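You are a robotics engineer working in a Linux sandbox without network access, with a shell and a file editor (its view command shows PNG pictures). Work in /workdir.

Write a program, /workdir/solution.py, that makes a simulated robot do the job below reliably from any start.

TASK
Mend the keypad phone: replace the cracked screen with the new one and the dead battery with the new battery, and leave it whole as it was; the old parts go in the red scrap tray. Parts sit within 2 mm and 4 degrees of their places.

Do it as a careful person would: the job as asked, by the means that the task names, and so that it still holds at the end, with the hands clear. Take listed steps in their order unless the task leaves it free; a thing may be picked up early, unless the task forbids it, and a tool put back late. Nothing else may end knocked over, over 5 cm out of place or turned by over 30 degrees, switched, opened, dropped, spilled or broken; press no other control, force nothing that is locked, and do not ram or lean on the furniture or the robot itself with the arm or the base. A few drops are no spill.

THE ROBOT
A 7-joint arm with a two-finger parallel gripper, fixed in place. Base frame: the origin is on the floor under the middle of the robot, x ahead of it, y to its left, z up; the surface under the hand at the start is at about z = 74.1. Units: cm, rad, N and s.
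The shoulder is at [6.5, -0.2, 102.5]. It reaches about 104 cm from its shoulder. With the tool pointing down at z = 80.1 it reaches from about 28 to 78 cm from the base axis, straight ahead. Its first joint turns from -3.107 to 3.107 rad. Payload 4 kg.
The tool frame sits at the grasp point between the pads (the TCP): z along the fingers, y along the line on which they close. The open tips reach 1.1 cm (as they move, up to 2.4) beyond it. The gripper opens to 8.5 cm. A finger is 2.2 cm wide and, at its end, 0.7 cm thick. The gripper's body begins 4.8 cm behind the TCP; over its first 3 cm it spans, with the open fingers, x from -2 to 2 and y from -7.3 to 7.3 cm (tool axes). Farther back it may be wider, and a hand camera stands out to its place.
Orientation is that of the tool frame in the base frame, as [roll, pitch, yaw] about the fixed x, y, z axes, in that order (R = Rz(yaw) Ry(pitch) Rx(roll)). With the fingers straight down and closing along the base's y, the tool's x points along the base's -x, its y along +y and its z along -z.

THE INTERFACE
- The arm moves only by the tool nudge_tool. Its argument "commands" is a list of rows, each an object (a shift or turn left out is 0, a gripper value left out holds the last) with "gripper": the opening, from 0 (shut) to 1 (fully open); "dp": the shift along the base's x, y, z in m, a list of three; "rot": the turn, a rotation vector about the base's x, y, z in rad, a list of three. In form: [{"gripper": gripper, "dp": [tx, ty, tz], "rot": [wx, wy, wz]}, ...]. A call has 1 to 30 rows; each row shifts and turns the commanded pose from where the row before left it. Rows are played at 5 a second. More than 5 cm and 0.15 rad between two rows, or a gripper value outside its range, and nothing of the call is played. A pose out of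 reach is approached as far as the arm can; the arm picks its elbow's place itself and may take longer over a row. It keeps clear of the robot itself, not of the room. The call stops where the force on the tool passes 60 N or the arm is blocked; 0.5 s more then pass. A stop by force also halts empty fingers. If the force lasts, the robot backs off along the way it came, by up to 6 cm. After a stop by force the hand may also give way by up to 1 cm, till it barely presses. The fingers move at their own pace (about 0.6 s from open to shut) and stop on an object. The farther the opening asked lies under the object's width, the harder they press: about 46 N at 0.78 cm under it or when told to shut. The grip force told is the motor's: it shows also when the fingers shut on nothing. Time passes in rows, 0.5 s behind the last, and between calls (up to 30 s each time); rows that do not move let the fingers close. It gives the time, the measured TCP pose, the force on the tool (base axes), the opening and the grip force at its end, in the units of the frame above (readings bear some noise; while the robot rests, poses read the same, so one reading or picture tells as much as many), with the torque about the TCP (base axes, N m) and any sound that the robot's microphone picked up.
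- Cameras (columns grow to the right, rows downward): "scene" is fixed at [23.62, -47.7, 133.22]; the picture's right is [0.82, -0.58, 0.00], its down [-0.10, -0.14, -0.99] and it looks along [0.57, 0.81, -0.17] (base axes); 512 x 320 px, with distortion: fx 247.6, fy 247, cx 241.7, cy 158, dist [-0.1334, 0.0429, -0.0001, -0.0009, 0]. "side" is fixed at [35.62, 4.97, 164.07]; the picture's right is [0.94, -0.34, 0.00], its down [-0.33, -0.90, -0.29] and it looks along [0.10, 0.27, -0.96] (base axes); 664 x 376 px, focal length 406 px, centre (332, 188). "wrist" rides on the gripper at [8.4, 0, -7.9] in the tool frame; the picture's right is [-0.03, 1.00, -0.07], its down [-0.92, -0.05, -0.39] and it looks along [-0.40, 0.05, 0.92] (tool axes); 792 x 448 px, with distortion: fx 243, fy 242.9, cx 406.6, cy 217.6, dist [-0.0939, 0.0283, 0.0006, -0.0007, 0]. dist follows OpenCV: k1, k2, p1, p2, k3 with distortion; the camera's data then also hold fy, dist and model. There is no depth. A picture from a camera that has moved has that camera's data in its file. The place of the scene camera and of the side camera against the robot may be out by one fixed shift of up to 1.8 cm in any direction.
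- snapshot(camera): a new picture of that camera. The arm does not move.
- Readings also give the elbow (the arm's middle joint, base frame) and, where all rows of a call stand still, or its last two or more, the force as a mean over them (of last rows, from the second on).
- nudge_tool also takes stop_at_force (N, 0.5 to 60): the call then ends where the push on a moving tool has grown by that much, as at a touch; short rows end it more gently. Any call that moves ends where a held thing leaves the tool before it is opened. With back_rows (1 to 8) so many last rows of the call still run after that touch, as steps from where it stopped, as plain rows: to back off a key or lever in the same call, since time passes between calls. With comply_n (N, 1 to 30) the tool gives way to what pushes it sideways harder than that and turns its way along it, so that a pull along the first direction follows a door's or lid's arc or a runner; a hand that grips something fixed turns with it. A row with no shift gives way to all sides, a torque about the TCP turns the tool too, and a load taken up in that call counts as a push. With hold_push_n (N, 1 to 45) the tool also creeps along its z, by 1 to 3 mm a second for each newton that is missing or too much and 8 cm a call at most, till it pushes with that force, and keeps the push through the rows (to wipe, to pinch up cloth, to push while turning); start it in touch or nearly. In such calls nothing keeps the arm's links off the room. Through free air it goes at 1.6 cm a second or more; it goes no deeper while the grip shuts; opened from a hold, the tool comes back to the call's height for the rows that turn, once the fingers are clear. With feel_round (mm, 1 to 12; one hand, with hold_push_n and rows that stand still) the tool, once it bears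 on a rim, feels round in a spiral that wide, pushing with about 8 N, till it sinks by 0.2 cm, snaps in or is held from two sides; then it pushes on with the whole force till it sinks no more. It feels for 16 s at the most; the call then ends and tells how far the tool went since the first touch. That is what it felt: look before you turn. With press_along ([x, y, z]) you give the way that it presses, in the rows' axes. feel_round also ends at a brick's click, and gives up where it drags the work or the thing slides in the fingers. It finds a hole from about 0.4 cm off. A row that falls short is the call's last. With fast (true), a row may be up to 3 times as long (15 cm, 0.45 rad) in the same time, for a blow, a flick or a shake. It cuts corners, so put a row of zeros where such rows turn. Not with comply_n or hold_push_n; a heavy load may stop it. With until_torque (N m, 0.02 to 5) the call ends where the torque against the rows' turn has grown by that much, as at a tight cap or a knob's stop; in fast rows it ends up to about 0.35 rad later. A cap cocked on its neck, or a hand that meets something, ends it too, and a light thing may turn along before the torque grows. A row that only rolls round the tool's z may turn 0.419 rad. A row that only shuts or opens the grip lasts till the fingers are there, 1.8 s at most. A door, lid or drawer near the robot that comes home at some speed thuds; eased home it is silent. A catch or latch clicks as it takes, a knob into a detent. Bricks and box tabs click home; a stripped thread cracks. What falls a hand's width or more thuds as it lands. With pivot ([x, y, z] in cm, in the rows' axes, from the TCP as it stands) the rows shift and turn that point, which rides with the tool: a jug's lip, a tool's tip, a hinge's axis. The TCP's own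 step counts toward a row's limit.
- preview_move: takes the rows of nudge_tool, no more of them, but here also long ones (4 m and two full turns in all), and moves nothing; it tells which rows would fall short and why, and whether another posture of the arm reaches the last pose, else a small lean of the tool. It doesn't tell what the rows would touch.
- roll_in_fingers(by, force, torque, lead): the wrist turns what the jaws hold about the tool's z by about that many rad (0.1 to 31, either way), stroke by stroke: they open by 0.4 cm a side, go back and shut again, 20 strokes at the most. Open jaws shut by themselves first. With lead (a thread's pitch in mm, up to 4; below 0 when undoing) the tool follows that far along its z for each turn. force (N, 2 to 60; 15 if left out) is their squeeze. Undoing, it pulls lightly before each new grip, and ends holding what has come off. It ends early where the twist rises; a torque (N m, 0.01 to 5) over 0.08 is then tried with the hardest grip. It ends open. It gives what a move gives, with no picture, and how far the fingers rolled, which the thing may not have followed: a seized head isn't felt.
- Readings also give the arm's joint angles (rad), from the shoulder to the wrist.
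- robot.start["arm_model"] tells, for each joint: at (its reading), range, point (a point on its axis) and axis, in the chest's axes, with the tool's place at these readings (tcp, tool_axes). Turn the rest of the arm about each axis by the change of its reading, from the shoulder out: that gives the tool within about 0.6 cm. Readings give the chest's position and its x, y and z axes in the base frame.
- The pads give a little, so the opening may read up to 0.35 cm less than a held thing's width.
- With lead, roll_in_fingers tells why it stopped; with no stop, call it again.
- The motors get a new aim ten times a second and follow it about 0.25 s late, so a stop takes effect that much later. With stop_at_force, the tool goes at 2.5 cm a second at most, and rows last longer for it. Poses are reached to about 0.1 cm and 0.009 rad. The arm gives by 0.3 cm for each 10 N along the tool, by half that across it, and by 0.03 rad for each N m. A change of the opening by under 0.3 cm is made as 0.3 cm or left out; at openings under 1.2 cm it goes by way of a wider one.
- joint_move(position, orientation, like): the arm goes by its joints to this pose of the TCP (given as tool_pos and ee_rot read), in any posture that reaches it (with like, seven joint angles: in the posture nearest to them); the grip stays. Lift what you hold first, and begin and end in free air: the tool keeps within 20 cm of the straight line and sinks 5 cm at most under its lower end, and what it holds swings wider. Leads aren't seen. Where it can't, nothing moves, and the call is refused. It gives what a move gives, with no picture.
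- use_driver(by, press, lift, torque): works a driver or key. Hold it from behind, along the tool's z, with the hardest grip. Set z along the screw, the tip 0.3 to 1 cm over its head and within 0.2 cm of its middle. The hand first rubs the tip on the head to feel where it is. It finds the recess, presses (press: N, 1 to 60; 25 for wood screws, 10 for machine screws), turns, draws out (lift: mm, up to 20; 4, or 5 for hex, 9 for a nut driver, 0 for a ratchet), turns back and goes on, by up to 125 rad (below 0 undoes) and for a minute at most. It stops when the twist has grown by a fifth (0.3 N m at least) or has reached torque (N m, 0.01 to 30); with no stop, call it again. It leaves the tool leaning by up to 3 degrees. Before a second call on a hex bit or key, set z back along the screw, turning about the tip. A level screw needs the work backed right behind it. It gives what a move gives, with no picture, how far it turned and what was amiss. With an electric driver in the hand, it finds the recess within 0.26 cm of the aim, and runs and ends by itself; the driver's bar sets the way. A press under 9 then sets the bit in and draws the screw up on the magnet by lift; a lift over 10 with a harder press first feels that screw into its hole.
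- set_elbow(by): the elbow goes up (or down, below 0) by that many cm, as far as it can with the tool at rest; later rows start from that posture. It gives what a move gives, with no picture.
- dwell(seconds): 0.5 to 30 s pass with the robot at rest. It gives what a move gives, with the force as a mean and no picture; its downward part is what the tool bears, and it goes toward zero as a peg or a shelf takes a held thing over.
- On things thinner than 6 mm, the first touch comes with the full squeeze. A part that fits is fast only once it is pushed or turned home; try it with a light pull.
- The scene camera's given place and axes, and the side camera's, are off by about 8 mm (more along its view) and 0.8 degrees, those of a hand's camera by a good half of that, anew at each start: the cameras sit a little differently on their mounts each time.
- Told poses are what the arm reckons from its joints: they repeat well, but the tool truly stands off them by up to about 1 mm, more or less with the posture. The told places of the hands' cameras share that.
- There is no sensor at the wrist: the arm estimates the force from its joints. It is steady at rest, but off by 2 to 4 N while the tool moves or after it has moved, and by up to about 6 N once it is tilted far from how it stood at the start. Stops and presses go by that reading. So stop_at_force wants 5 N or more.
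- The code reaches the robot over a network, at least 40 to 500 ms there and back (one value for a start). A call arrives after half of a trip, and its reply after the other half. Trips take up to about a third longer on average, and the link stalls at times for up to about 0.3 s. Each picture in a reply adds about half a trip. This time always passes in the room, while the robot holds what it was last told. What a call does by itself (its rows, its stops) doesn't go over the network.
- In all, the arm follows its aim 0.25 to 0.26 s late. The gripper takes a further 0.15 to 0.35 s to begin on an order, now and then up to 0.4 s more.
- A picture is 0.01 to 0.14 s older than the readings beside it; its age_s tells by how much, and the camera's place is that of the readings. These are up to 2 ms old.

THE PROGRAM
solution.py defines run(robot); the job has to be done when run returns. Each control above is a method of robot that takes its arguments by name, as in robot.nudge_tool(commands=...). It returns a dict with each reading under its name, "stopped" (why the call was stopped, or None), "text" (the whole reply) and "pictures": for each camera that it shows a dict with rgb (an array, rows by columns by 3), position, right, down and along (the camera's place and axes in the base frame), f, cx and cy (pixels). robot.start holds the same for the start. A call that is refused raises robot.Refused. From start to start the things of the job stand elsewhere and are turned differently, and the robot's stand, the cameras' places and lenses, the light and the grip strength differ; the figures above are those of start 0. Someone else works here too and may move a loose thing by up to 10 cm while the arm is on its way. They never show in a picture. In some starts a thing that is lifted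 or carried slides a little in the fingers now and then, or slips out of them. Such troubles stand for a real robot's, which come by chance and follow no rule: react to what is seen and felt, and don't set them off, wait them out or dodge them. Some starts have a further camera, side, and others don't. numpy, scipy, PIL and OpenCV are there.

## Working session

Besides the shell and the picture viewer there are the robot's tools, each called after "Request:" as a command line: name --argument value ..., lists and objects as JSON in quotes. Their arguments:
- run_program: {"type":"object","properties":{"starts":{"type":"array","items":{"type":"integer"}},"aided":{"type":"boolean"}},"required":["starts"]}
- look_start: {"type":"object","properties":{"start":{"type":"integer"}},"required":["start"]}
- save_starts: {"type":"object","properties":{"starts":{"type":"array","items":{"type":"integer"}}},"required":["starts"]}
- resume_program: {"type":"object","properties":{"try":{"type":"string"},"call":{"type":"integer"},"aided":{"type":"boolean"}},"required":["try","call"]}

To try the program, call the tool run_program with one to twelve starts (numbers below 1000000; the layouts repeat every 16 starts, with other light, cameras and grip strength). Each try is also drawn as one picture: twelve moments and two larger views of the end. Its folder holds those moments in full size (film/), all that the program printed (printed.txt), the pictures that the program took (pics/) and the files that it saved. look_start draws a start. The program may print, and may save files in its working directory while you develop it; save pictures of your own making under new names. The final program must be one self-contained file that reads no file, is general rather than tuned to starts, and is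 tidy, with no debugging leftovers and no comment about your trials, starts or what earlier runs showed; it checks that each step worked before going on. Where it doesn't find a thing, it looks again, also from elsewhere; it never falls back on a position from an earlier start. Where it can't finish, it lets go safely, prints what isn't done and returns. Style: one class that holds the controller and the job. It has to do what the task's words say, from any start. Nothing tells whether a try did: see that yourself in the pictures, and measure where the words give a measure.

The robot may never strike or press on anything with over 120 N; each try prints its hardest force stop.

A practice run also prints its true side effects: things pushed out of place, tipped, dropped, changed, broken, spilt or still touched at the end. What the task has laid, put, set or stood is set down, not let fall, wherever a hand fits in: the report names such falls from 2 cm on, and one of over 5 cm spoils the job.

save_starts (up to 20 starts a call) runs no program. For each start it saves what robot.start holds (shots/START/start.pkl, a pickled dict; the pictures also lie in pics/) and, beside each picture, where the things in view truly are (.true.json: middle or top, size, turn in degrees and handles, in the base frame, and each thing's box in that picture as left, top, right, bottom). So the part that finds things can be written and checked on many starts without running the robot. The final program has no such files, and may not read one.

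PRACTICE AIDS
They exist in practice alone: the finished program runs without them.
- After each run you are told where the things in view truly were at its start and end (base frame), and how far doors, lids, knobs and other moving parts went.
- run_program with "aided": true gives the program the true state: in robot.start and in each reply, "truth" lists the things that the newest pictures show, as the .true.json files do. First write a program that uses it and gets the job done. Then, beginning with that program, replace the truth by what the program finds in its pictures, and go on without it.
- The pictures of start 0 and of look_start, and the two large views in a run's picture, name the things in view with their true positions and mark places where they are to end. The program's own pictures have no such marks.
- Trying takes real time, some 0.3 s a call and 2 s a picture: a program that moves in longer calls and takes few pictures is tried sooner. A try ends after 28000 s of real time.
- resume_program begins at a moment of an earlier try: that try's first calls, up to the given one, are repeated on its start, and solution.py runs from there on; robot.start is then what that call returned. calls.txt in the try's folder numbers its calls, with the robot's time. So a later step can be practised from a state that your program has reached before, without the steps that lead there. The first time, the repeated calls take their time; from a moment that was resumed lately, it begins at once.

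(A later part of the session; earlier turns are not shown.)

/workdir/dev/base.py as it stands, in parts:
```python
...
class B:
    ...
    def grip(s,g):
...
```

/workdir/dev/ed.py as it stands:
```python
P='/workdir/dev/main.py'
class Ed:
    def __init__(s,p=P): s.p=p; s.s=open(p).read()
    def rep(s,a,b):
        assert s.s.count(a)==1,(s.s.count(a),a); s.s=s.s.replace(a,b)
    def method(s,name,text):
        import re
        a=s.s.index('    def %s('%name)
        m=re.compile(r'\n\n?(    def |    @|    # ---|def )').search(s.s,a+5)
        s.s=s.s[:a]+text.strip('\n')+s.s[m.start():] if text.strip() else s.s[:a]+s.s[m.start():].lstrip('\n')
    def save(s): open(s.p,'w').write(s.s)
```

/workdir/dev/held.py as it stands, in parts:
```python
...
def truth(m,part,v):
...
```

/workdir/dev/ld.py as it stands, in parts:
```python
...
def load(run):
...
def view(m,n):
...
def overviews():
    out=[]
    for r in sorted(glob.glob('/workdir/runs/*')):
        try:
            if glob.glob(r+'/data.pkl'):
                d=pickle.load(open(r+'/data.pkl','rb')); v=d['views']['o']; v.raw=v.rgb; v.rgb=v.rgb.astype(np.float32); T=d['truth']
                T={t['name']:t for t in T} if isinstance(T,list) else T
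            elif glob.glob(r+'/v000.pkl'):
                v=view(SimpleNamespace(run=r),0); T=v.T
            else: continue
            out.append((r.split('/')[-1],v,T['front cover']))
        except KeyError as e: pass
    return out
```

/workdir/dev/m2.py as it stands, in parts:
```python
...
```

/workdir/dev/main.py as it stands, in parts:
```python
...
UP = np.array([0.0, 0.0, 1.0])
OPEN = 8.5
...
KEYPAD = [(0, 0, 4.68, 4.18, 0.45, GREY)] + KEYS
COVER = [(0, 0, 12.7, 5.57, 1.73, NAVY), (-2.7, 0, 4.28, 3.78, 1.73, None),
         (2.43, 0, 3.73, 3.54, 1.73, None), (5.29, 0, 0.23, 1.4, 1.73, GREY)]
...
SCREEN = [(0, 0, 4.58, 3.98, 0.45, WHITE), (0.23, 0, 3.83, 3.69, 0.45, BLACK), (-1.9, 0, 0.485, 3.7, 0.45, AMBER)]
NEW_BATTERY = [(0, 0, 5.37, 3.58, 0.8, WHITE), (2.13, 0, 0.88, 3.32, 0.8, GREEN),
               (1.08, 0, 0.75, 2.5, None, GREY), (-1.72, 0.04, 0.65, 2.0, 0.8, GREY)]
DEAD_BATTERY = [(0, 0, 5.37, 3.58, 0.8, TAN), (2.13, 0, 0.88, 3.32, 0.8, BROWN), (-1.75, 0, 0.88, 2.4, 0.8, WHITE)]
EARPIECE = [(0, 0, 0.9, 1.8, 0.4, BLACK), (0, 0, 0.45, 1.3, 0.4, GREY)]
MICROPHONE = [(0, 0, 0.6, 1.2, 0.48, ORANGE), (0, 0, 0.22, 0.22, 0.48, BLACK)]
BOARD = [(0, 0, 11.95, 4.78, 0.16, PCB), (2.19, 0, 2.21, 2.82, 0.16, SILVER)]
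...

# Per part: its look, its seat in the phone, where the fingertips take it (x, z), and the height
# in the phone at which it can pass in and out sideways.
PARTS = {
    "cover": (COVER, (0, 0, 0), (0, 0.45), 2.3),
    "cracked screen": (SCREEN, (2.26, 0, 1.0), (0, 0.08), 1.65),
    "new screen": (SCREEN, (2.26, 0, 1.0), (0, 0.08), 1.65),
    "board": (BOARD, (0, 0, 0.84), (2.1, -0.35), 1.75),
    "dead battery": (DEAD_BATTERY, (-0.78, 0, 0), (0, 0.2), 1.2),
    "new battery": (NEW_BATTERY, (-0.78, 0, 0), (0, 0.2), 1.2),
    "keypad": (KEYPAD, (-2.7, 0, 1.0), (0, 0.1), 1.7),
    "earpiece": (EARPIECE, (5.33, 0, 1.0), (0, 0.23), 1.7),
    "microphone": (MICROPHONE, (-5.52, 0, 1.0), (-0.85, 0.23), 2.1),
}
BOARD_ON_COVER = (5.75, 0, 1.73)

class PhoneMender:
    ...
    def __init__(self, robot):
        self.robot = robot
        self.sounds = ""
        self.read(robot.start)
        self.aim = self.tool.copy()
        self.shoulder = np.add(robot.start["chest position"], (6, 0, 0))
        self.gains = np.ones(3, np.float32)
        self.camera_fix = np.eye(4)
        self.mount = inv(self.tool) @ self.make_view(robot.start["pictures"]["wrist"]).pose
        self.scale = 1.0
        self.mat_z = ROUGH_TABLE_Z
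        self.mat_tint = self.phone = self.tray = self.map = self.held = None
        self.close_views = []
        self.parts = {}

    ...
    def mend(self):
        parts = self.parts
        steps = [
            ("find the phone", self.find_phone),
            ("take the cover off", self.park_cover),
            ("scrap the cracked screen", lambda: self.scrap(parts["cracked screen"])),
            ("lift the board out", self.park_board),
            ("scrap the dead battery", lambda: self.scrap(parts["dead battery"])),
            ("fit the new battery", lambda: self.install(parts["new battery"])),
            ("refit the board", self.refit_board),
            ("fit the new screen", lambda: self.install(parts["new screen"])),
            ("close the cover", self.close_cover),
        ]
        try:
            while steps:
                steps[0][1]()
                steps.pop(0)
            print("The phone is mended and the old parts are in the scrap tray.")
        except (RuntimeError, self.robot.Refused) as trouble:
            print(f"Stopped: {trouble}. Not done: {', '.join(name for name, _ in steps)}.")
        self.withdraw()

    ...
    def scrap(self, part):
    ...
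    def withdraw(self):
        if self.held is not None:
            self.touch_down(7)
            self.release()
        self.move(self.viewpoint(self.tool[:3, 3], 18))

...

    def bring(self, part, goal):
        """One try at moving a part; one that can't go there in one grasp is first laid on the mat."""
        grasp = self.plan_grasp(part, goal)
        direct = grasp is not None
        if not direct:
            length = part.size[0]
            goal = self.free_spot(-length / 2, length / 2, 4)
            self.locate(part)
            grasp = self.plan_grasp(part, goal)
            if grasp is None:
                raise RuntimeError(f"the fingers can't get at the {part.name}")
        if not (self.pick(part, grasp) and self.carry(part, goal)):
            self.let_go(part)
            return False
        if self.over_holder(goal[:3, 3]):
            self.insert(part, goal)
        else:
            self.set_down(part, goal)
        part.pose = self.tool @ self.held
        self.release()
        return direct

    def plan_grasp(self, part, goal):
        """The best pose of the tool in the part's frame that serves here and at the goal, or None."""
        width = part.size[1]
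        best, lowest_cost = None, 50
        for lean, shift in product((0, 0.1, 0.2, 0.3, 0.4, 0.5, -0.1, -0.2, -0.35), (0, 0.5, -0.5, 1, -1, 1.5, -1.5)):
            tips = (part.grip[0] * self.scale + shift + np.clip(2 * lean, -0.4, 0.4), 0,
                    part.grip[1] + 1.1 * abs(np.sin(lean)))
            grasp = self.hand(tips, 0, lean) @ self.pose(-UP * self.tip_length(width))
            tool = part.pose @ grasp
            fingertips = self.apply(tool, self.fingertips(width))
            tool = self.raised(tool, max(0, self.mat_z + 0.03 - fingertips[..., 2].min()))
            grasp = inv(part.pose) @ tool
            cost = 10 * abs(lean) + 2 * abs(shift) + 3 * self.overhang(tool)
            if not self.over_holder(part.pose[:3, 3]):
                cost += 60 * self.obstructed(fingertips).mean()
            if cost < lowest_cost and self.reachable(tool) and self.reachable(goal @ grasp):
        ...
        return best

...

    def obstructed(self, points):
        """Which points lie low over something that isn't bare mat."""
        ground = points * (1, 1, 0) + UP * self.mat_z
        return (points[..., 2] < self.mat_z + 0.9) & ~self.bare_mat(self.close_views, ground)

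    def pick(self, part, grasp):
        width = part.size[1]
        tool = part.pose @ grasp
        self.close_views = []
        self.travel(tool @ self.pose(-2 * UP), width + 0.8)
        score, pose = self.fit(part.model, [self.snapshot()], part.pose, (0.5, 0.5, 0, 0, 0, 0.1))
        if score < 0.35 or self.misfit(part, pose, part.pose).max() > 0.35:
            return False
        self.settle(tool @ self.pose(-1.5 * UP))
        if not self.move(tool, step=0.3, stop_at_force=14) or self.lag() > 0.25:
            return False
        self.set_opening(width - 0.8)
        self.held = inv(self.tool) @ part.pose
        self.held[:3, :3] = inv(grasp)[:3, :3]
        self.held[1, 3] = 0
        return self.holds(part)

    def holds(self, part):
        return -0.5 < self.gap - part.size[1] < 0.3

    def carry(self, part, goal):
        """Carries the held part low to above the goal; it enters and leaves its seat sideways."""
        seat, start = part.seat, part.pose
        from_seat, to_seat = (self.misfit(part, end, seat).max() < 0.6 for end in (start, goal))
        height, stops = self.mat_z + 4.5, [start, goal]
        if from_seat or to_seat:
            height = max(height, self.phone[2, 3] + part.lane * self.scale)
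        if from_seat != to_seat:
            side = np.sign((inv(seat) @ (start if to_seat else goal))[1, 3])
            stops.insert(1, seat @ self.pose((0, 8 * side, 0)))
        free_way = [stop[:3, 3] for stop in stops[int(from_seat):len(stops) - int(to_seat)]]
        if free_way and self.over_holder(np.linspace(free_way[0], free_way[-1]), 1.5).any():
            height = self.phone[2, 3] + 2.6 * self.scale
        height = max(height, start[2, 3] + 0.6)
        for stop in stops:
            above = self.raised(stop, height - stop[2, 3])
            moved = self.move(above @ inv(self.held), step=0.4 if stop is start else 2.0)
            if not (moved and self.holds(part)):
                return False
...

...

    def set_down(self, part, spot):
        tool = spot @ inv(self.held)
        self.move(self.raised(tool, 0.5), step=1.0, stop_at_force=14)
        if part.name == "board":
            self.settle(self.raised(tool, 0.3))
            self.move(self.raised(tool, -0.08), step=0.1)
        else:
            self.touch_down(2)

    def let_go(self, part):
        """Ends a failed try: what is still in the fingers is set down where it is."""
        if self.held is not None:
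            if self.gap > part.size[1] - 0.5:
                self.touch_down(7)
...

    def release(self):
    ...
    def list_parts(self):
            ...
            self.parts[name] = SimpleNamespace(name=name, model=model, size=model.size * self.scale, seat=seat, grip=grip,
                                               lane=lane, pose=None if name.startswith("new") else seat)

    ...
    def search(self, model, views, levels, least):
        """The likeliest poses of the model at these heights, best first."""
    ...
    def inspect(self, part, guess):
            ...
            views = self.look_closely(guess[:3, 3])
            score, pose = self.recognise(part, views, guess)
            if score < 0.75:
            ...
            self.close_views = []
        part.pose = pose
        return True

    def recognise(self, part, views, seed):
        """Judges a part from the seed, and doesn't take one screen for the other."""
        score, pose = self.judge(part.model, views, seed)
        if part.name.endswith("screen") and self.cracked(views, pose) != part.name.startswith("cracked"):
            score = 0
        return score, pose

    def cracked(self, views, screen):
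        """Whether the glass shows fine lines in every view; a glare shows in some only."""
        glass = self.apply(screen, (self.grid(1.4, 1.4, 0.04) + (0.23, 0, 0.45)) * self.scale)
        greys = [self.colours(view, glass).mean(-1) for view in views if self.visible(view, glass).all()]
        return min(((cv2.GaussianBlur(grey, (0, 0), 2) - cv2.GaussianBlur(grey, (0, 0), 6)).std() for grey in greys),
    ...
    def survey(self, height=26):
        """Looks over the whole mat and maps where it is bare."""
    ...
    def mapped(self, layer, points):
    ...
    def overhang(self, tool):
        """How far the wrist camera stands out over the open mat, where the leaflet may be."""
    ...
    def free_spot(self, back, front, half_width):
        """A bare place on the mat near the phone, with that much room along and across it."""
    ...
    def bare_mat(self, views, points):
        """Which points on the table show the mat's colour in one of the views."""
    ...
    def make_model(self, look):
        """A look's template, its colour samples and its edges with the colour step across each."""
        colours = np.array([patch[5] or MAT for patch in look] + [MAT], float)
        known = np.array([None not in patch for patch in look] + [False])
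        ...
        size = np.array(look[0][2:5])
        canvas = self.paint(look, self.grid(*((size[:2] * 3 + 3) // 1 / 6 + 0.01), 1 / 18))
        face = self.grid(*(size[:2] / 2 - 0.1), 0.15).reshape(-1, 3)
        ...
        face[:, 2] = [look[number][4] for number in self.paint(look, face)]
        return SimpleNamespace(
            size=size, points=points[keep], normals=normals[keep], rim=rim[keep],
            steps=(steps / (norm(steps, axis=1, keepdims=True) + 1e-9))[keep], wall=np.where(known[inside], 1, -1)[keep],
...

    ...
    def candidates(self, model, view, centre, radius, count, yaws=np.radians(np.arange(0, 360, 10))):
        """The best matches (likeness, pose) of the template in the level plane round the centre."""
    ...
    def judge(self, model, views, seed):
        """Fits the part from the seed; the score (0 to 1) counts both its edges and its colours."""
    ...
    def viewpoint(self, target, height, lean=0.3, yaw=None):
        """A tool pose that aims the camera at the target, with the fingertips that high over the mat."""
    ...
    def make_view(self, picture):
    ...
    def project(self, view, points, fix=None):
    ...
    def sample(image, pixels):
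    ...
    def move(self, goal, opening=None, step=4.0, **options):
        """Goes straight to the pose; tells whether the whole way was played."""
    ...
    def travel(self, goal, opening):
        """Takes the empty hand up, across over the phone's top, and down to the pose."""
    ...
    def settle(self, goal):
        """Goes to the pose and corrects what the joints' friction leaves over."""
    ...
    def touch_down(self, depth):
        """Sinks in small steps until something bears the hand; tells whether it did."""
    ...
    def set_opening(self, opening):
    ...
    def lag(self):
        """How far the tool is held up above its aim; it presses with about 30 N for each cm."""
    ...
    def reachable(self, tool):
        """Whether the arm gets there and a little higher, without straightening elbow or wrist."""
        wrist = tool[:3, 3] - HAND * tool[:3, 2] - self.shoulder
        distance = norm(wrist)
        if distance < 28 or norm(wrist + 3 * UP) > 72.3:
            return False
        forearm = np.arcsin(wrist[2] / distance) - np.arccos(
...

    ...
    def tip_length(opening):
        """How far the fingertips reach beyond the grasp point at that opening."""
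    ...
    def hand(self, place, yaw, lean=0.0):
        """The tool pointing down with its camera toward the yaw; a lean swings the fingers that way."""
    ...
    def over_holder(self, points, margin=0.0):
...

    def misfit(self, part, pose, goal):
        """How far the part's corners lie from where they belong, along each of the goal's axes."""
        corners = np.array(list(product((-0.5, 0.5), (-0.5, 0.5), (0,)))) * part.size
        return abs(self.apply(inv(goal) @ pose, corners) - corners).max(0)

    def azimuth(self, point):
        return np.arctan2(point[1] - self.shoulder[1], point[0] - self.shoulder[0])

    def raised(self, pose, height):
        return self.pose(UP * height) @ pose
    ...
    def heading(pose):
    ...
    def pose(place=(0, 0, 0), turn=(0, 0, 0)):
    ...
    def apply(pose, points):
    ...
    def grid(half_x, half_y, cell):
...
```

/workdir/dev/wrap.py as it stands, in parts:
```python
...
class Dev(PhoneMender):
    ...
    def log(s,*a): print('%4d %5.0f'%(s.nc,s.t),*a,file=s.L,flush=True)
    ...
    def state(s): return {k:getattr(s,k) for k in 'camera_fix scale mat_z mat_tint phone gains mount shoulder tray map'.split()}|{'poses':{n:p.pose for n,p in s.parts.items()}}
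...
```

```bash
cd /workdir/dev; cat >> ld.py <<'EOF'
import re
def inspections(pat,names='.*'):
    for r in sorted(glob.glob('/workdir/runs/'+pat)):
        if not glob.glob(r+'/state.pkl'): continue
        m=load(r.split('/')[-1])
        for l in open(r+'/log.txt'):
            g=re.search(r'inspect (%s) True views \[(.*?)\].*?(seat|out) \[(.*?)\]'%names,l)
            if g and g[2]:
                part=m.parts[g[1]]; x=np.array(g[4].split(),float)
                yield r.split('/')[-1],m,part,[int(n) for n in g[2].split(',')],part.seat@m.pose(x[:3],x[3:]),g[3]
EOF
cat > lk.py <<'EOF'
from ld import *
np.set_printoptions(precision=2,sign=' ',floatmode='fixed')
R={}; seen=set()
for r,m,part,ns,p,where in inspections('01[35]*',sys.argv[1]):
    if where=='seat' or (r,part.name) in seen: continue
    seen.add((r,part.name)); L=[]
    for n in ns:
        c=m.candidates(part.model,view(m,n),np.append(p[:2,3],(round(p[2,3]) if part.name=='board' else m.mat_z+0.4)+part.size[2]),2,1,m.heading(p)+np.radians([-4,6]))
        L.append(c[0][0] if c else 0)
    R.setdefault(part.name,[]).append(max(L))
for k,x in R.items(): print('%-15s'%k,np.sort(x))
EOF
python lk.py '.*'; sed -i 's/colours = np.array(\[patch\[5\] or MAT for/colours = np.array([patch[5] or SHADE for/; s/^PCB, TAN, BROWN, SILVER = \(.*\)$/PCB, TAN, BROWN, SILVER, SHADE = \1, (60, 75, 100)/' main.py; python lk.py cover;  sed -i 's|((size\[:2\] \* 3 + 3) // 1 / 6|((size[:2] * 3.4 + 3) // 1 / 6|' main.py; python lk.py '.*'
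```

```text
cover           [ 0  0  0  0  0  0  0  0  0  0  0  0  0  0  0  0  0  0  0  0  0]
cracked screen  [ 0.74  0.77  0.78  0.80  0.81  0.81  0.81  0.82  0.82  0.82  0.84  0.84  0.84  0.84  0.85  0.85  0.85  0.85  0.86  0.87  0.87]
board           [ 0.64  0.65  0.69  0.69  0.69  0.70  0.70  0.70  0.71  0.72  0.72  0.72  0.72  0.73  0.73  0.74  0.74  0.74  0.75  0.77]
dead battery    [ 0.59  0.63  0.70  0.72  0.73  0.75  0.76  0.76  0.77  0.77  0.78  0.78  0.79  0.79  0.80  0.80  0.80  0.81  0.83]
new battery     [ 0.77  0.78  0.81  0.81  0.82  0.82  0.83  0.83  0.84  0.84  0.84  0.85  0.85  0.85  0.86  0.88  0.88  0.88  0.89]
new screen      [ 0.79  0.79  0.79  0.80  0.80  0.81  0.82  0.82  0.84  0.84  0.85  0.85  0.87  0.89  0.90  0.92  0.93]
cover           [ 0.47  0.47  0.48  0.48  0.48  0.49  0.53  0.54  0.54  0.54  0.55  0.56  0.56  0.56  0.56  0.57  0.60  0.60  0.66  0.67  0.67]
cover           [ 0.53  0.53  0.54  0.56  0.59  0.59  0.60  0.62  0.63  0.63  0.64  0.64  0.64  0.64  0.64  0.65  0.69  0.69  0.74  0.75  0.75]
cracked screen  [ 0.77  0.79  0.81  0.81  0.83  0.84  0.84  0.84  0.85  0.85  0.85  0.86  0.87  0.87  0.88  0.88  0.88  0.88  0.88  0.88  0.90]
board           [ 0.63  0.64  0.66  0.67  0.67  0.68  0.68  0.69  0.69  0.70  0.70  0.70  0.70  0.71  0.71  0.72  0.73  0.73  0.73  0.75]
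dead battery    [ 0.61  0.67  0.74  0.75  0.76  0.77  0.78  0.79  0.79  0.79  0.79  0.80  0.81  0.82  0.82  0.82  0.82  0.82  0.84]
new battery     [ 0.74  0.76  0.77  0.79  0.80  0.80  0.80  0.81  0.82  0.83  0.83  0.83  0.85  0.85  0.85  0.85  0.86  0.87  0.87]
new screen      [ 0.75  0.79  0.80  0.80  0.80  0.81  0.81  0.82  0.83  0.84  0.85  0.85  0.87  0.89  0.90  0.92  0.94]
```

```bash
cd /workdir/dev && cp main.py main_015.py && python - <<'EOF'
from ed import *
e=Ed()
a=e.s.index('PARTS = {'); b=e.s.index('BOARD_ON_COVER =')
e.s=e.s[:a]+'''PARTS = {
    "cover": (COVER, (0, 0, 0.12), (0, 0.25), 2.9),
    "cracked screen": (SCREEN, (2.26, 0, 1.0), (0, 0.06), 1.65),
    "new screen": (SCREEN, (2.26, 0, 1.0), (0, 0.06), 1.65),
    "board": (BOARD, (0, 0, 0.84), (2.2, -0.7), 2.1),
    "dead battery": (DEAD_BATTERY, (-0.78, 0, 0), (0, 0.12), 1.2),
    "new battery": (NEW_BATTERY, (-0.78, 0, 0), (0, 0.12), 1.2),
    "keypad": (KEYPAD, (-2.7, 0, 1.0), (0, 0.1), 1.7),
    "earpiece": (EARPIECE, (5.33, 0, 1.0), (0, 0.2), 1.7),
    "microphone": (MICROPHONE, (-5.52, 0, 1.0), (-0.85, 0.23), 2.1),
}
'''+e.s[b:]
e.rep("self.map = self.held = None","self.map = self.held = self.width = None")
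e.rep("lane=lane, pose=None if","lane=lane, missed=[], pose=None if")
e.method('bring','''
    def bring(self, part, goal):
        """One try at moving a part. One that can't go there in a good grasp is first laid on the mat."""
        grasps = self.plan_grasps(part)
        if not grasps:
            return self.drag(part)
        grasp = next((grasp for grasp in grasps if self.serves(part, grasp, goal)), None)
        if grasp is None:
            room = part.size[0] / 2 + 1.5
            spot = self.free_spot(-room, room, room)[:3, 3]
            for turn, grasp in product((0, 0.5, -0.5, 1, -1, 1.5, -1.5), grasps):
                goal = self.pose(spot, UP * (self.heading(self.phone) + turn))
                if self.serves(part, grasp, goal):
                    break
            else:
                return self.drag(part)
        if not (self.pick(part, grasp) and self.carry(part, goal)):
            return self.let_go(part)
        if goal is part.seat:
            self.insert(part)
        else:
            self.set_down(part, goal)
        part.pose = self.tool @ self.held
        self.release()
''')
e.method('plan_grasp','''
    def plan_grasps(self, part):
        """The good grasps of the part as it lies, best first; each has the tool's pose in the part's frame."""
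        middle, depth = np.multiply(part.grip, self.scale)
        grasps = []
        for option in product(range(4), (0, 0.1, 0.2, 0.3, 0.4, 0.5, -0.1, -0.2, -0.35), (0, 0.5, -0.5, 1, -1, 1.5, -1.5)):
            quarters, lean, shift = option
            length, width = np.roll(part.size[:2], quarters)
            if width > OPEN - 0.8 or abs(shift) > length / 2 - 0.3:
                continue
            tips = (shift + np.clip(2 * lean, -0.4, 0.4), 0, depth + 1.1 * abs(np.sin(lean)))
            tool = (part.pose @ self.pose((middle * (1 - quarters % 2), 0, 0), UP * quarters * np.pi / 2)
                    @ self.hand(tips, 0, lean) @ self.pose(-UP * self.tip_length(width)))
            lift = max(0, self.mat_z - 0.08 - self.apply(tool, self.fingers(width))[..., 2].min())
            tool = self.raised(tool, lift)
            if self.reachable(tool) and not self.collides(part, tool, width):
                cost = (10 * abs(lean) + 2 * abs(shift) + 2 * (quarters > 0) + 20 * lift + 3 * self.overhang(tool)
                        + 60 * np.sqrt(self.obstructed(self.apply(tool, self.fingers(width)[0])).mean())
                        + sum(15 / (1 + norm(np.subtract(option, missed))) ** 2 for missed in part.missed))
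                grasps.append(SimpleNamespace(pose=inv(part.pose) @ tool, width=width, option=option, cost=cost))
        grasps.sort(key=lambda grasp: grasp.cost)
        return [grasp for grasp in grasps if grasp.cost < min(50, grasps[0].cost + 12)]

    def serves(self, part, grasp, goal):
        """Whether the part can be left at the goal in this grasp; its seat takes it only by its sides."""
        here, there = part.pose @ grasp.pose, goal @ grasp.pose
        turn = self.heading(inv(self.phone) @ there) - self.heading(inv(self.phone) @ here)
        return (not (goal is part.seat and grasp.option[0]) and abs(turn) < 2.9
                and self.reachable(there) and not self.collides(part, there, grasp.width))
''')
e.method('fingertips','''
    def fingers(self, width):
        """Points that the fingers sweep as they close on that width, in layers from their ends up."""
        layers = []
        for height, thickness in ((0, 0.7), (1.5, 1.0), (3, 1.4), (4.5, 2.4), (6, 3.6)):
            across = width / 2 + np.linspace(0.25, 0.4 + thickness, 5)
            x, y = np.meshgrid(np.linspace(-1.2, 1.2, 9), np.append(across, -across))
            layers.append(np.stack([x, y, np.full_like(x, self.tip_length(width) - 0.05 - height)], -1))
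        return np.array(layers)

    def collides(self, part, tool, width):
        """Whether the fingers would meet the holder, the phone from its side, or the parked cover."""
        cover, beside = self.parts["cover"], tool[2, 3] < self.phone[2, 3] + 1.2
        blocks = [(self.phone, (8.5, 2.9 * self.scale, 1.9 if beside else -0.3))]
        if part is not cover:
            blocks.append((cover.pose, cover.size * (0.5, 0.5, 1)))
        for pose, extent in blocks:
            points = self.apply(inv(pose) @ tool, self.fingers(width))
            if ((abs(points[..., :2]) < extent[:2]).all(-1) & (points[..., 2] < extent[2])).any():
                return True
        return False
''')
e.method('obstructed','''
    def obstructed(self, points):
        """Which points lie low over something on the mat."""
        ground = points * (1, 1, 0) + UP * self.mat_z
        return ((points[..., 2] < self.mat_z + 0.95) & (self.mapped(self.map.beyond, ground) == 0)
                & ~self.bare_mat(self.close_views, ground))
''')
e.method('pick','''
    def pick(self, part, grasp):
        """Takes the part, if a last look from just above shows it still there."""
        tool, self.width, self.close_views = part.pose @ grasp.pose, grasp.width, []
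        self.travel(tool @ self.pose(-2 * UP), grasp.width + 0.8)
        score, pose = self.fit(part.model, [self.snapshot()], part.pose, (0.5, 0.5, 0, 0, 0, 0.1))
        if score < 0.35 or self.misfit(part, pose, part.pose).max() > 0.35:
            return False
        self.settle(tool @ self.pose(-1.5 * UP))
        if self.move(tool, step=0.3, stop_at_force=14) and self.lag() < 0.25:
            self.set_opening(grasp.width - 0.8)
            self.held = inv(self.tool) @ part.pose
            self.held[:3, :3] = inv(grasp.pose)[:3, :3]
            self.held[1, 3] = 0
            if self.holds():
                return True
        part.missed.append(grasp.option)
        return False
''')
e.method('holds','''
    def holds(self):
        return -0.5 < self.gap - self.width < 0.3

    def drag(self, part):
        """Draws a part that the fingers can't get round into the open, with their shut ends on its top."""
        top = self.apply(part.pose, (max(0, part.grip[0]) * self.scale, 0, part.size[2]))
        ways = [self.apply(self.pose(turn=UP * angle), (4, 0, 0)) for angle in np.arange(0, 2 * np.pi, 0.2)]
        outline = self.apply(part.pose, self.grid(*part.size[:2] / 2, 0.25))
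        self.survey()
        way = max(ways, key=lambda way: self.mapped(self.map.room, outline + way).mean())
        self.close_views = []
        tools = [self.hand(top + 0.8 * UP, self.azimuth(top), lean) @ self.pose(-UP * self.tip_length(0))
                 for lean in (0, 0.2, 0.4, 0.6)]
        self.travel(next(filter(self.reachable, tools), tools[-1]), 0)
        if self.touch_down(1.8) and self.move(self.pose(way) @ self.aim, step=0.4, stop_at_force=20):
            part.pose = self.pose(way) @ part.pose
        self.move(self.raised(self.tool, 2))
''')
e.method('carry','''
    def carry(self, part, goal):
        """Carries the held part low to above the goal; it enters and leaves its seat sideways."""
        start, low, lane = part.pose, self.mat_z + 4.5, self.phone[2, 3] + part.lane * self.scale
        from_seat, to_seat = self.misfit(part, start, part.seat).max() < 0.6, goal is part.seat
        stops = [(start, lane if from_seat else low), (goal, lane if to_seat else low)]
        if from_seat != to_seat:
            side = np.sign((inv(part.seat) @ (start if to_seat else goal))[1, 3])
            stops.insert(1, (part.seat @ self.pose((0, 7 * side, 0)), lane))
        free_way = [stop[:3, 3] for stop, _ in stops[int(from_seat):len(stops) - int(to_seat)]]
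        if free_way and self.over_holder(np.linspace(free_way[0], free_way[-1]), 1.5).any():
            stops = [(stop, max(lane, self.phone[2, 3] + 2.6 * self.scale)) for stop in (start, goal)]
        for stop, height in stops:
            above = self.raised(stop, max(height - stop[2, 3], 0.6))
            if not (self.move(above @ inv(self.held), step=0.4 if stop is start else 2.0) and self.holds()):
                return False
        return True
''')
e.method('insert','''
    def insert(self, part):
        """Lowers the part into its seat; where it stays high, it feels for a lower place round about."""
        self.measure_held(part)
        tries = []
        for x, y in ((0, 0), (0.14, 0), (-0.14, 0), (0, 0.12), (0, -0.12), (0.28, 0), (-0.28, 0)):
            tool = part.seat @ self.pose((x, y, 0)) @ inv(self.held)
            height = self.probe(tool)
            if height < 0.15 or not self.holds():
                return
            tries.append((height + 0.3 * np.hypot(x, y), tool))
            self.move(self.raised(tool, 0.6), step=0.3)
        self.probe(min(tries, key=lambda entry: entry[0])[1])

    def probe(self, tool):
        """Comes down lightly onto the pose; gives the height over it at which the hand is held up."""
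        self.settle(self.raised(tool, 0.6))
        self.move(self.raised(tool, -0.17), step=0.12)
        return self.tool[2, 3] - tool[2, 3]
''')
e.method('set_down','''
    def set_down(self, part, spot):
        if part.name == "board":
            self.measure_held(part)
            self.settle(self.raised(spot @ inv(self.held), 0.3))
            self.move(self.raised(spot @ inv(self.held), -0.08), step=0.1)
        else:
            self.move(self.raised(spot @ inv(self.held), 0.7), step=1.0, stop_at_force=14)
            self.touch_down(2)
''')
e.rep("if self.gap > part.size[1] - 0.5:","if self.gap > self.width - 0.5:")
e.rep('''                self.aim = self.tool.copy()
                return False
''','''                self.aim = self.tool.copy()
                # Empty fingers that come off what they pressed on are also reported as losing it.
                return self.held is None and "left the tool" in reply["text"] and self.move(goal, opening, step, **options)
''')
e.rep("        self.move(self.viewpoint(self.tool[:3, 3], 18))","        self.travel(self.viewpoint(self.tool[:3, 3], 18), OPEN)")
e.rep('''        if distance < 28 or norm(wrist + 3 * UP) > 72.3:
''','''        if distance < 28 or norm(wrist + 3 * UP) > 72.3 or np.cos(self.heading(tool) - self.azimuth(tool[:3, 3])) < -0.3:
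''')
e.rep("without straightening elbow or wrist.","without straightening or twisting itself far.")
e.rep('''        part.pose = pose
        return True
''','''        hover = self.apply(pose, self.corners(part))[:, 2].min() - self.mat_z
        part.pose = self.raised(pose, -hover) if -0.13 < hover < 0.27 else pose
        return True
''')
e.method('misfit','''
    def misfit(self, part, pose, goal):
        """How far the part's corners lie from where they belong, along each of the goal's axes."""
        return abs(self.apply(inv(goal) @ pose, self.corners(part)) - self.corners(part)).max(0)

    @staticmethod
    def corners(part):
        return np.array(list(product((-0.5, 0.5), (-0.5, 0.5), (0,)))) * part.size
''')
e.method('recognise','''
    def recognise(self, part, views, seed):
        """Judges a part from the seed, either way round, and doesn't take one screen for the other."""
        score, pose = self.judge(part.model, views, seed)
        if score > 0.5:
            turned = self.judge(part.model, views, pose @ self.pose(turn=UP * np.pi))
            score, pose = max((score, pose), turned, key=lambda fit: fit[0] + 0.02 * fit[1][:3, 0] @ self.phone[:3, 0])
        if part.name.endswith("screen") and self.cracked(views, pose) != part.name.startswith("cracked"):
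            score = 0
        return score, pose
''')
e.rep('''            ("close the cover", self.close_cover),
''','''            ("close the cover", self.close_cover),
            ("check the scrap tray", lambda: [self.scrap(parts[name]) for name in ("cracked screen", "dead battery")]),
''')
# blurred picture is kept with the view
e.method('colours','''
    def colours(self, view, points, blur=None):
        return self.sample(cv2.GaussianBlur(view.rgb, (0, 0), blur) if blur else view.smooth, self.project(view, points))
''')
e.rep('''        return SimpleNamespace(
            rgb=picture["rgb"].astype(np.float32) * self.gains, pose=''','''        rgb = picture["rgb"].astype(np.float32) * self.gains
        return SimpleNamespace(
            rgb=rgb, smooth=cv2.GaussianBlur(rgb, (0, 0), 0.8), pose=''')
e.save()
l=Ed('ld.py'); l.rep("v.n=n\n","v.n=n; v.smooth=cv2.GaussianBlur(v.rgb,(0,0),0.8)\n"); l.rep("v.rgb=v.rgb.astype(np.float32); T=","v.rgb=v.rgb.astype(np.float32); v.smooth=cv2.GaussianBlur(v.rgb,(0,0),0.8); T="); l.save()
EOF
cat > wrap.py <<'EOF'

# ---------------------------------------------------------------- development wrapper
import pickle, time, traceback
np.set_printoptions(precision=2, suppress=True, linewidth=220)
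def six(T): return None if T is None else np.r_[T[:3,3],Rotation.from_matrix(T[:3,:3]).as_rotvec()]
class Dev(PhoneMender):
    sc=[]; fits=[]; picks=0; np=0; nv=0; nc=-1; t=0; inject=None
    def __init__(s,robot,state=None):
        s.L=open('log.txt','w'); s.truth={}; s.ev=[]
        if state and 'wrist' not in (robot.start.get('pictures') or {}):
            robot.start['pictures']=robot.snapshot(camera='wrist')['pictures']; s.nc+=1
        super().__init__(robot)
        if state:
            vars(s).update(state); s.list_parts()
    def log(s,*a): print('%4d %4.0f'%(s.nc,s.t),*a,file=s.L,flush=True)
    def event(s,t): s.ev.append(t); s.log('EVENT',t)
    def read(s,o):
        s.nc+=1; s.t=o['time_s']; s.o=o; r=super().read(o)
        if o.get('heard'): s.log('heard',o['heard'],o['force'])
        if o['stopped'] or 'out of reach' in o['text']:
            if 'left the tool' not in o['text']: s.event('stop@%d %s'%(s.nc,str(o['stopped'] or '        reach')[8:42]))
            elif s.held is not None: s.event('DROP@%d'%s.nc)
            s.log(o['stopped'],o['force'],six(inv(s.phone)@s.tool)[:3] if s.phone is not None else '',o['joint angles'],o['finger_gap'])
        return r
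    def snapshot(s):
        s.move(s.aim); o=s.robot.snapshot(camera='wrist'); s.nc+=1
        for t in o.get('truth') or []: s.truth[t['name']]=t|{'n':s.nv}
        p=o['pictures']['wrist']; v=s.make_view(p); v.n=s.nv
        w=SimpleNamespace(**vars(v)); w.smooth=None; w.rgb=cv2.imencode('.png',p['rgb'])[1]; w.gains=s.gains; w.truth=o.get('truth'); w.held=s.held; w.call=s.nc
        pickle.dump(w,open('v%03d.pkl'%s.nv,'wb')); s.nv+=1
        return v
    def state(s): return {k:getattr(s,k) for k in 'camera_fix scale mat_z mat_tint phone gains mount shoulder tray map'.split()}|{'poses':{n:p.pose for n,p in s.parts.items()}}
    def calibrate(s,*a):
        r=super().calibrate(*a); s.log('calibrate',r,'scale %.3f'%s.scale,six(s.camera_fix),six(s.phone),'f',a[1].focal[0])
        if not r: s.event('calibration failed')
        return r
    def touch_cover(s):
        r=super().touch_cover(); s.log('touch_cover dz %.3f'%(r-1.73*s.scale-s.phone[2,3]),s.o['force']); return r
    def recognise(s,part,views,seed):
        r=super().recognise(part,views,seed); s.sc.append(r[0]); return r
    def inspect(s,part,guess):
        s.sc=[]; r=super().inspect(part,guess)
        t=s.truth.get({'cover':'front cover','board':'main board'}.get(part.name,part.name))
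        seat=s.phone@s.pose(np.multiply(PARTS[part.name][1],s.scale))
        s.log('inspect',part.name,r,'views',[v.n for v in s.close_views],'first %.2f best %.2f'%(s.sc[0],max(s.sc)),*(['seat' if s.over_holder(part.pose[:3,3]) else 'out',np.array2string(six(inv(seat)@part.pose),precision=3),'h %.2f'%(part.pose[2,3]-s.mat_z),'moved',six(inv(guess)@part.pose)[:3]] if r else []),
              *(['true',s.apply(part.pose,UP*part.size[2]/2)-t['centre'],t['tilt']] if r and t and t['n']>=s.nv-3 else []))
        if not r and max(s.sc)>0: s.event('miss '+part.name)
        return r
    def pick(s,part,g):
        s.picks+=1; s.log('grasp',part.name,g.option,'cost %.1f'%g.cost,six(g.pose@s.pose(turn=(-np.pi,0,0)))); n=len(part.missed)
        r=super().pick(part,g); s.log('pick',part.name,r,'view',s.nv-1,'gap-w %.2f'%(s.gap-g.width),'ff',s.o['finger_force'],'lag %.2f'%s.lag(),s.o['force'])
        if not r: s.event(('pick failed ' if len(part.missed)>n else 'gone ')+part.name)
        return r
    def carry(s,part,g):
        s.log('carry',part.name,'to',six(inv(s.phone)@g))
        r=super().carry(part,g)
        if not r: s.event('carry failed '+part.name)
        return r
    def drag(s,part):
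        s.event('drag '+part.name); return super().drag(part)
    def fit(s,*a,**k):
        r=super().fit(*a,**k); s.fits.append(r); return r
    def measure_held(s,part):
        s.fits=[]; h=s.held; r=super().measure_held(part); b=max(s.fits,key=lambda f:f[0]); f=s.fits[0]
        s.log('held',part.name,'view',s.nv-1,'first %.2f'%f[0],six(inv(s.tool@h)@f[1]),'best %.2f'%b[0],six(inv(s.tool@h)@b[1]))
        if s.held is not h: s.event('slid %s %s'%(part.name,six(inv(h)@s.held)[[0,2,4]].round(2)))
        return r
    def probe(s,tool):
        r=super().probe(tool); s.np+=1; s.log('  peck',six(inv(s.ins)@s.tool@s.held),s.o['force']); return r
    def insert(s,part):
        s.ins=part.seat; s.np=0; r=super().insert(part); s.log('insert',part.name)
        if s.np>1: s.event('pecks %s %d'%(part.name,s.np))
        return r
    def set_down(s,part,spot):
        r=super().set_down(part,spot); s.log('set_down',part.name,six(inv(spot)@s.tool@s.held),s.o['force']); return r
def guarded(d,f):
    t=time.process_time()
    try: f()
    except Exception: traceback.print_exc(file=d.L); print(traceback.format_exc()[-500:])
    pickle.dump(d.state(),open('state.pkl','wb')); d.L.close()
    print('cpu %.0f'%(time.process_time()-t),'picks',d.picks,'|'.join(d.ev)[:600])
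def run(robot):
    d=Dev(robot); guarded(d,d.mend)
EOF
cat > mk.py <<'EOF'
# usage: mk.py RUN < script  (script defines script(d))
import sys,base64,glob
s=open('/workdir/dev/main.py').read()+open('/workdir/dev/wrap.py').read()
if len(sys.argv)>1:
    st=open(glob.glob('/workdir/runs/%s/state.pkl'%sys.argv[1])[0],'rb').read()
    import zlib,pickle
    d=pickle.loads(st); d['map']=None; d['tray']=None
    s+='\nimport base64\nSTATE=pickle.loads(base64.b64decode(%r))\n'%base64.b64encode(pickle.dumps(d))+sys.stdin.read()+'\ndef run(robot):\n    d=Dev(robot,STATE); guarded(d,lambda: script(d))\n'
open('/workdir/solution.py','w').write(s)
EOF
cat > a.py <<'EOF'
from ld import *
o=[]
for r,m,part,ns,p,where in inspections('015*','cover'):
    if where=='out':
        vs=[view(m,n) for n in ns]; p=m.raised(p,-0.12); o.append('%.2f/%.2f'%(m.judge(part.model,vs,p)[0],m.judge(part.model,vs,p@m.pose(turn=(0,0,np.pi)))[0]))
print(*o)
EOF
python a.py; grep -n "inspect cover\|inspect board\|pick board" ../runs/015_start55/log.txt | cut -c1-150
```

```text
0.85/0.69 0.85/0.69 0.86/0.70 0.82/0.67 0.81/0.67 0.82/0.68 0.80/0.68 0.80/0.66 0.85/0.69 0.84/0.69 0.84/0.70 0.81/0.66 0.80/0.65 0.81/0.66 0.86/0.71 0.84/0.68 0.83/0.67 0.83/0.67 0.84/0.68 0.85/0.68 0.84/0.67 0.88/0.71 0.82/0.62 0.83/0.62 0.81/0.61 0.88/0.73 0.88/0.72 0.87/0.72 0.87/0.70 0.88/0.72 0.89/0.72 0.76/0.61 0.75/0.61 0.76/0.61
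3:  56    71 inspect cover True views [10, 11, 12] first 0.81 best 0.81 seat [ 0.002 -0.015 -0.005  0.     0.     0.   ] h 3.41 moved [ 0.002 -0.015 -
9:  94   110 inspect cover True views [15, 16, 17] first 0.82 best 0.82 out [-7.012 12.916 -3.365  0.     0.     0.001] h 0.05 moved [-0.127 -0.107  0
16: 167   187 inspect cover True views [32, 33, 34] first 0.80 best 0.80 out [-7.012 12.925 -3.386  0.     0.     0.001] h 0.03 moved [ 0.     0.009 -
17: 176   194 inspect board True views [35, 36, 37] first 0.83 best 0.83 seat [-0.021 -0.081  0.017  0.     0.     0.004] h 4.25 moved [-0.021 -0.081 
19: 189   207 pick board True view 38 gap-w -0.02 ff 68.5 lag 0.07 [0.0, 1.3, 2.1] [0.719, 1.045, 0.014, 0.963, -0.014, 1.133, 0.04]
22: 213   231 inspect board True views [40, 41, 42] first 0.83 best 0.83 out [-1.447 12.858 -2.522  0.     0.    -0.001] h 1.71 moved [-0.064 -0.033  
36: 331   369 inspect board True views [65, 66, 67] first 0.83 best 0.83 out [-1.458 12.837 -2.525  0.     0.    -0.001] h 1.71 moved [-0.011 -0.022 -
38: 344   384 pick board True view 68 gap-w -0.02 ff 68.2 lag 0.05 [0.4, 0.5, 0.5] [0.922, 1.068, 0.016, 1.005, -0.01, 1.068, -0.168]
42: 370   410 inspect board True views [70, 71, 72] first 0.82 best 0.82 seat [ 0.001 -0.045 -0.011  0.     0.    -0.005] h 4.22 moved [-0.064 -0.038 
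53: 457   510 inspect cover True views [91, 92, 93] first 0.80 best 0.80 out [-7.011 12.875 -3.401  0.     0.    -0.001] h 0.01 moved [ 0.001 -0.05  -
60: 496   553 inspect cover True views [96, 97, 98] first 0.82 best 0.82 seat [-0.01   0.003 -0.028  0.     0.    -0.004] h 3.39 moved [ 0.007 -0.018 
```

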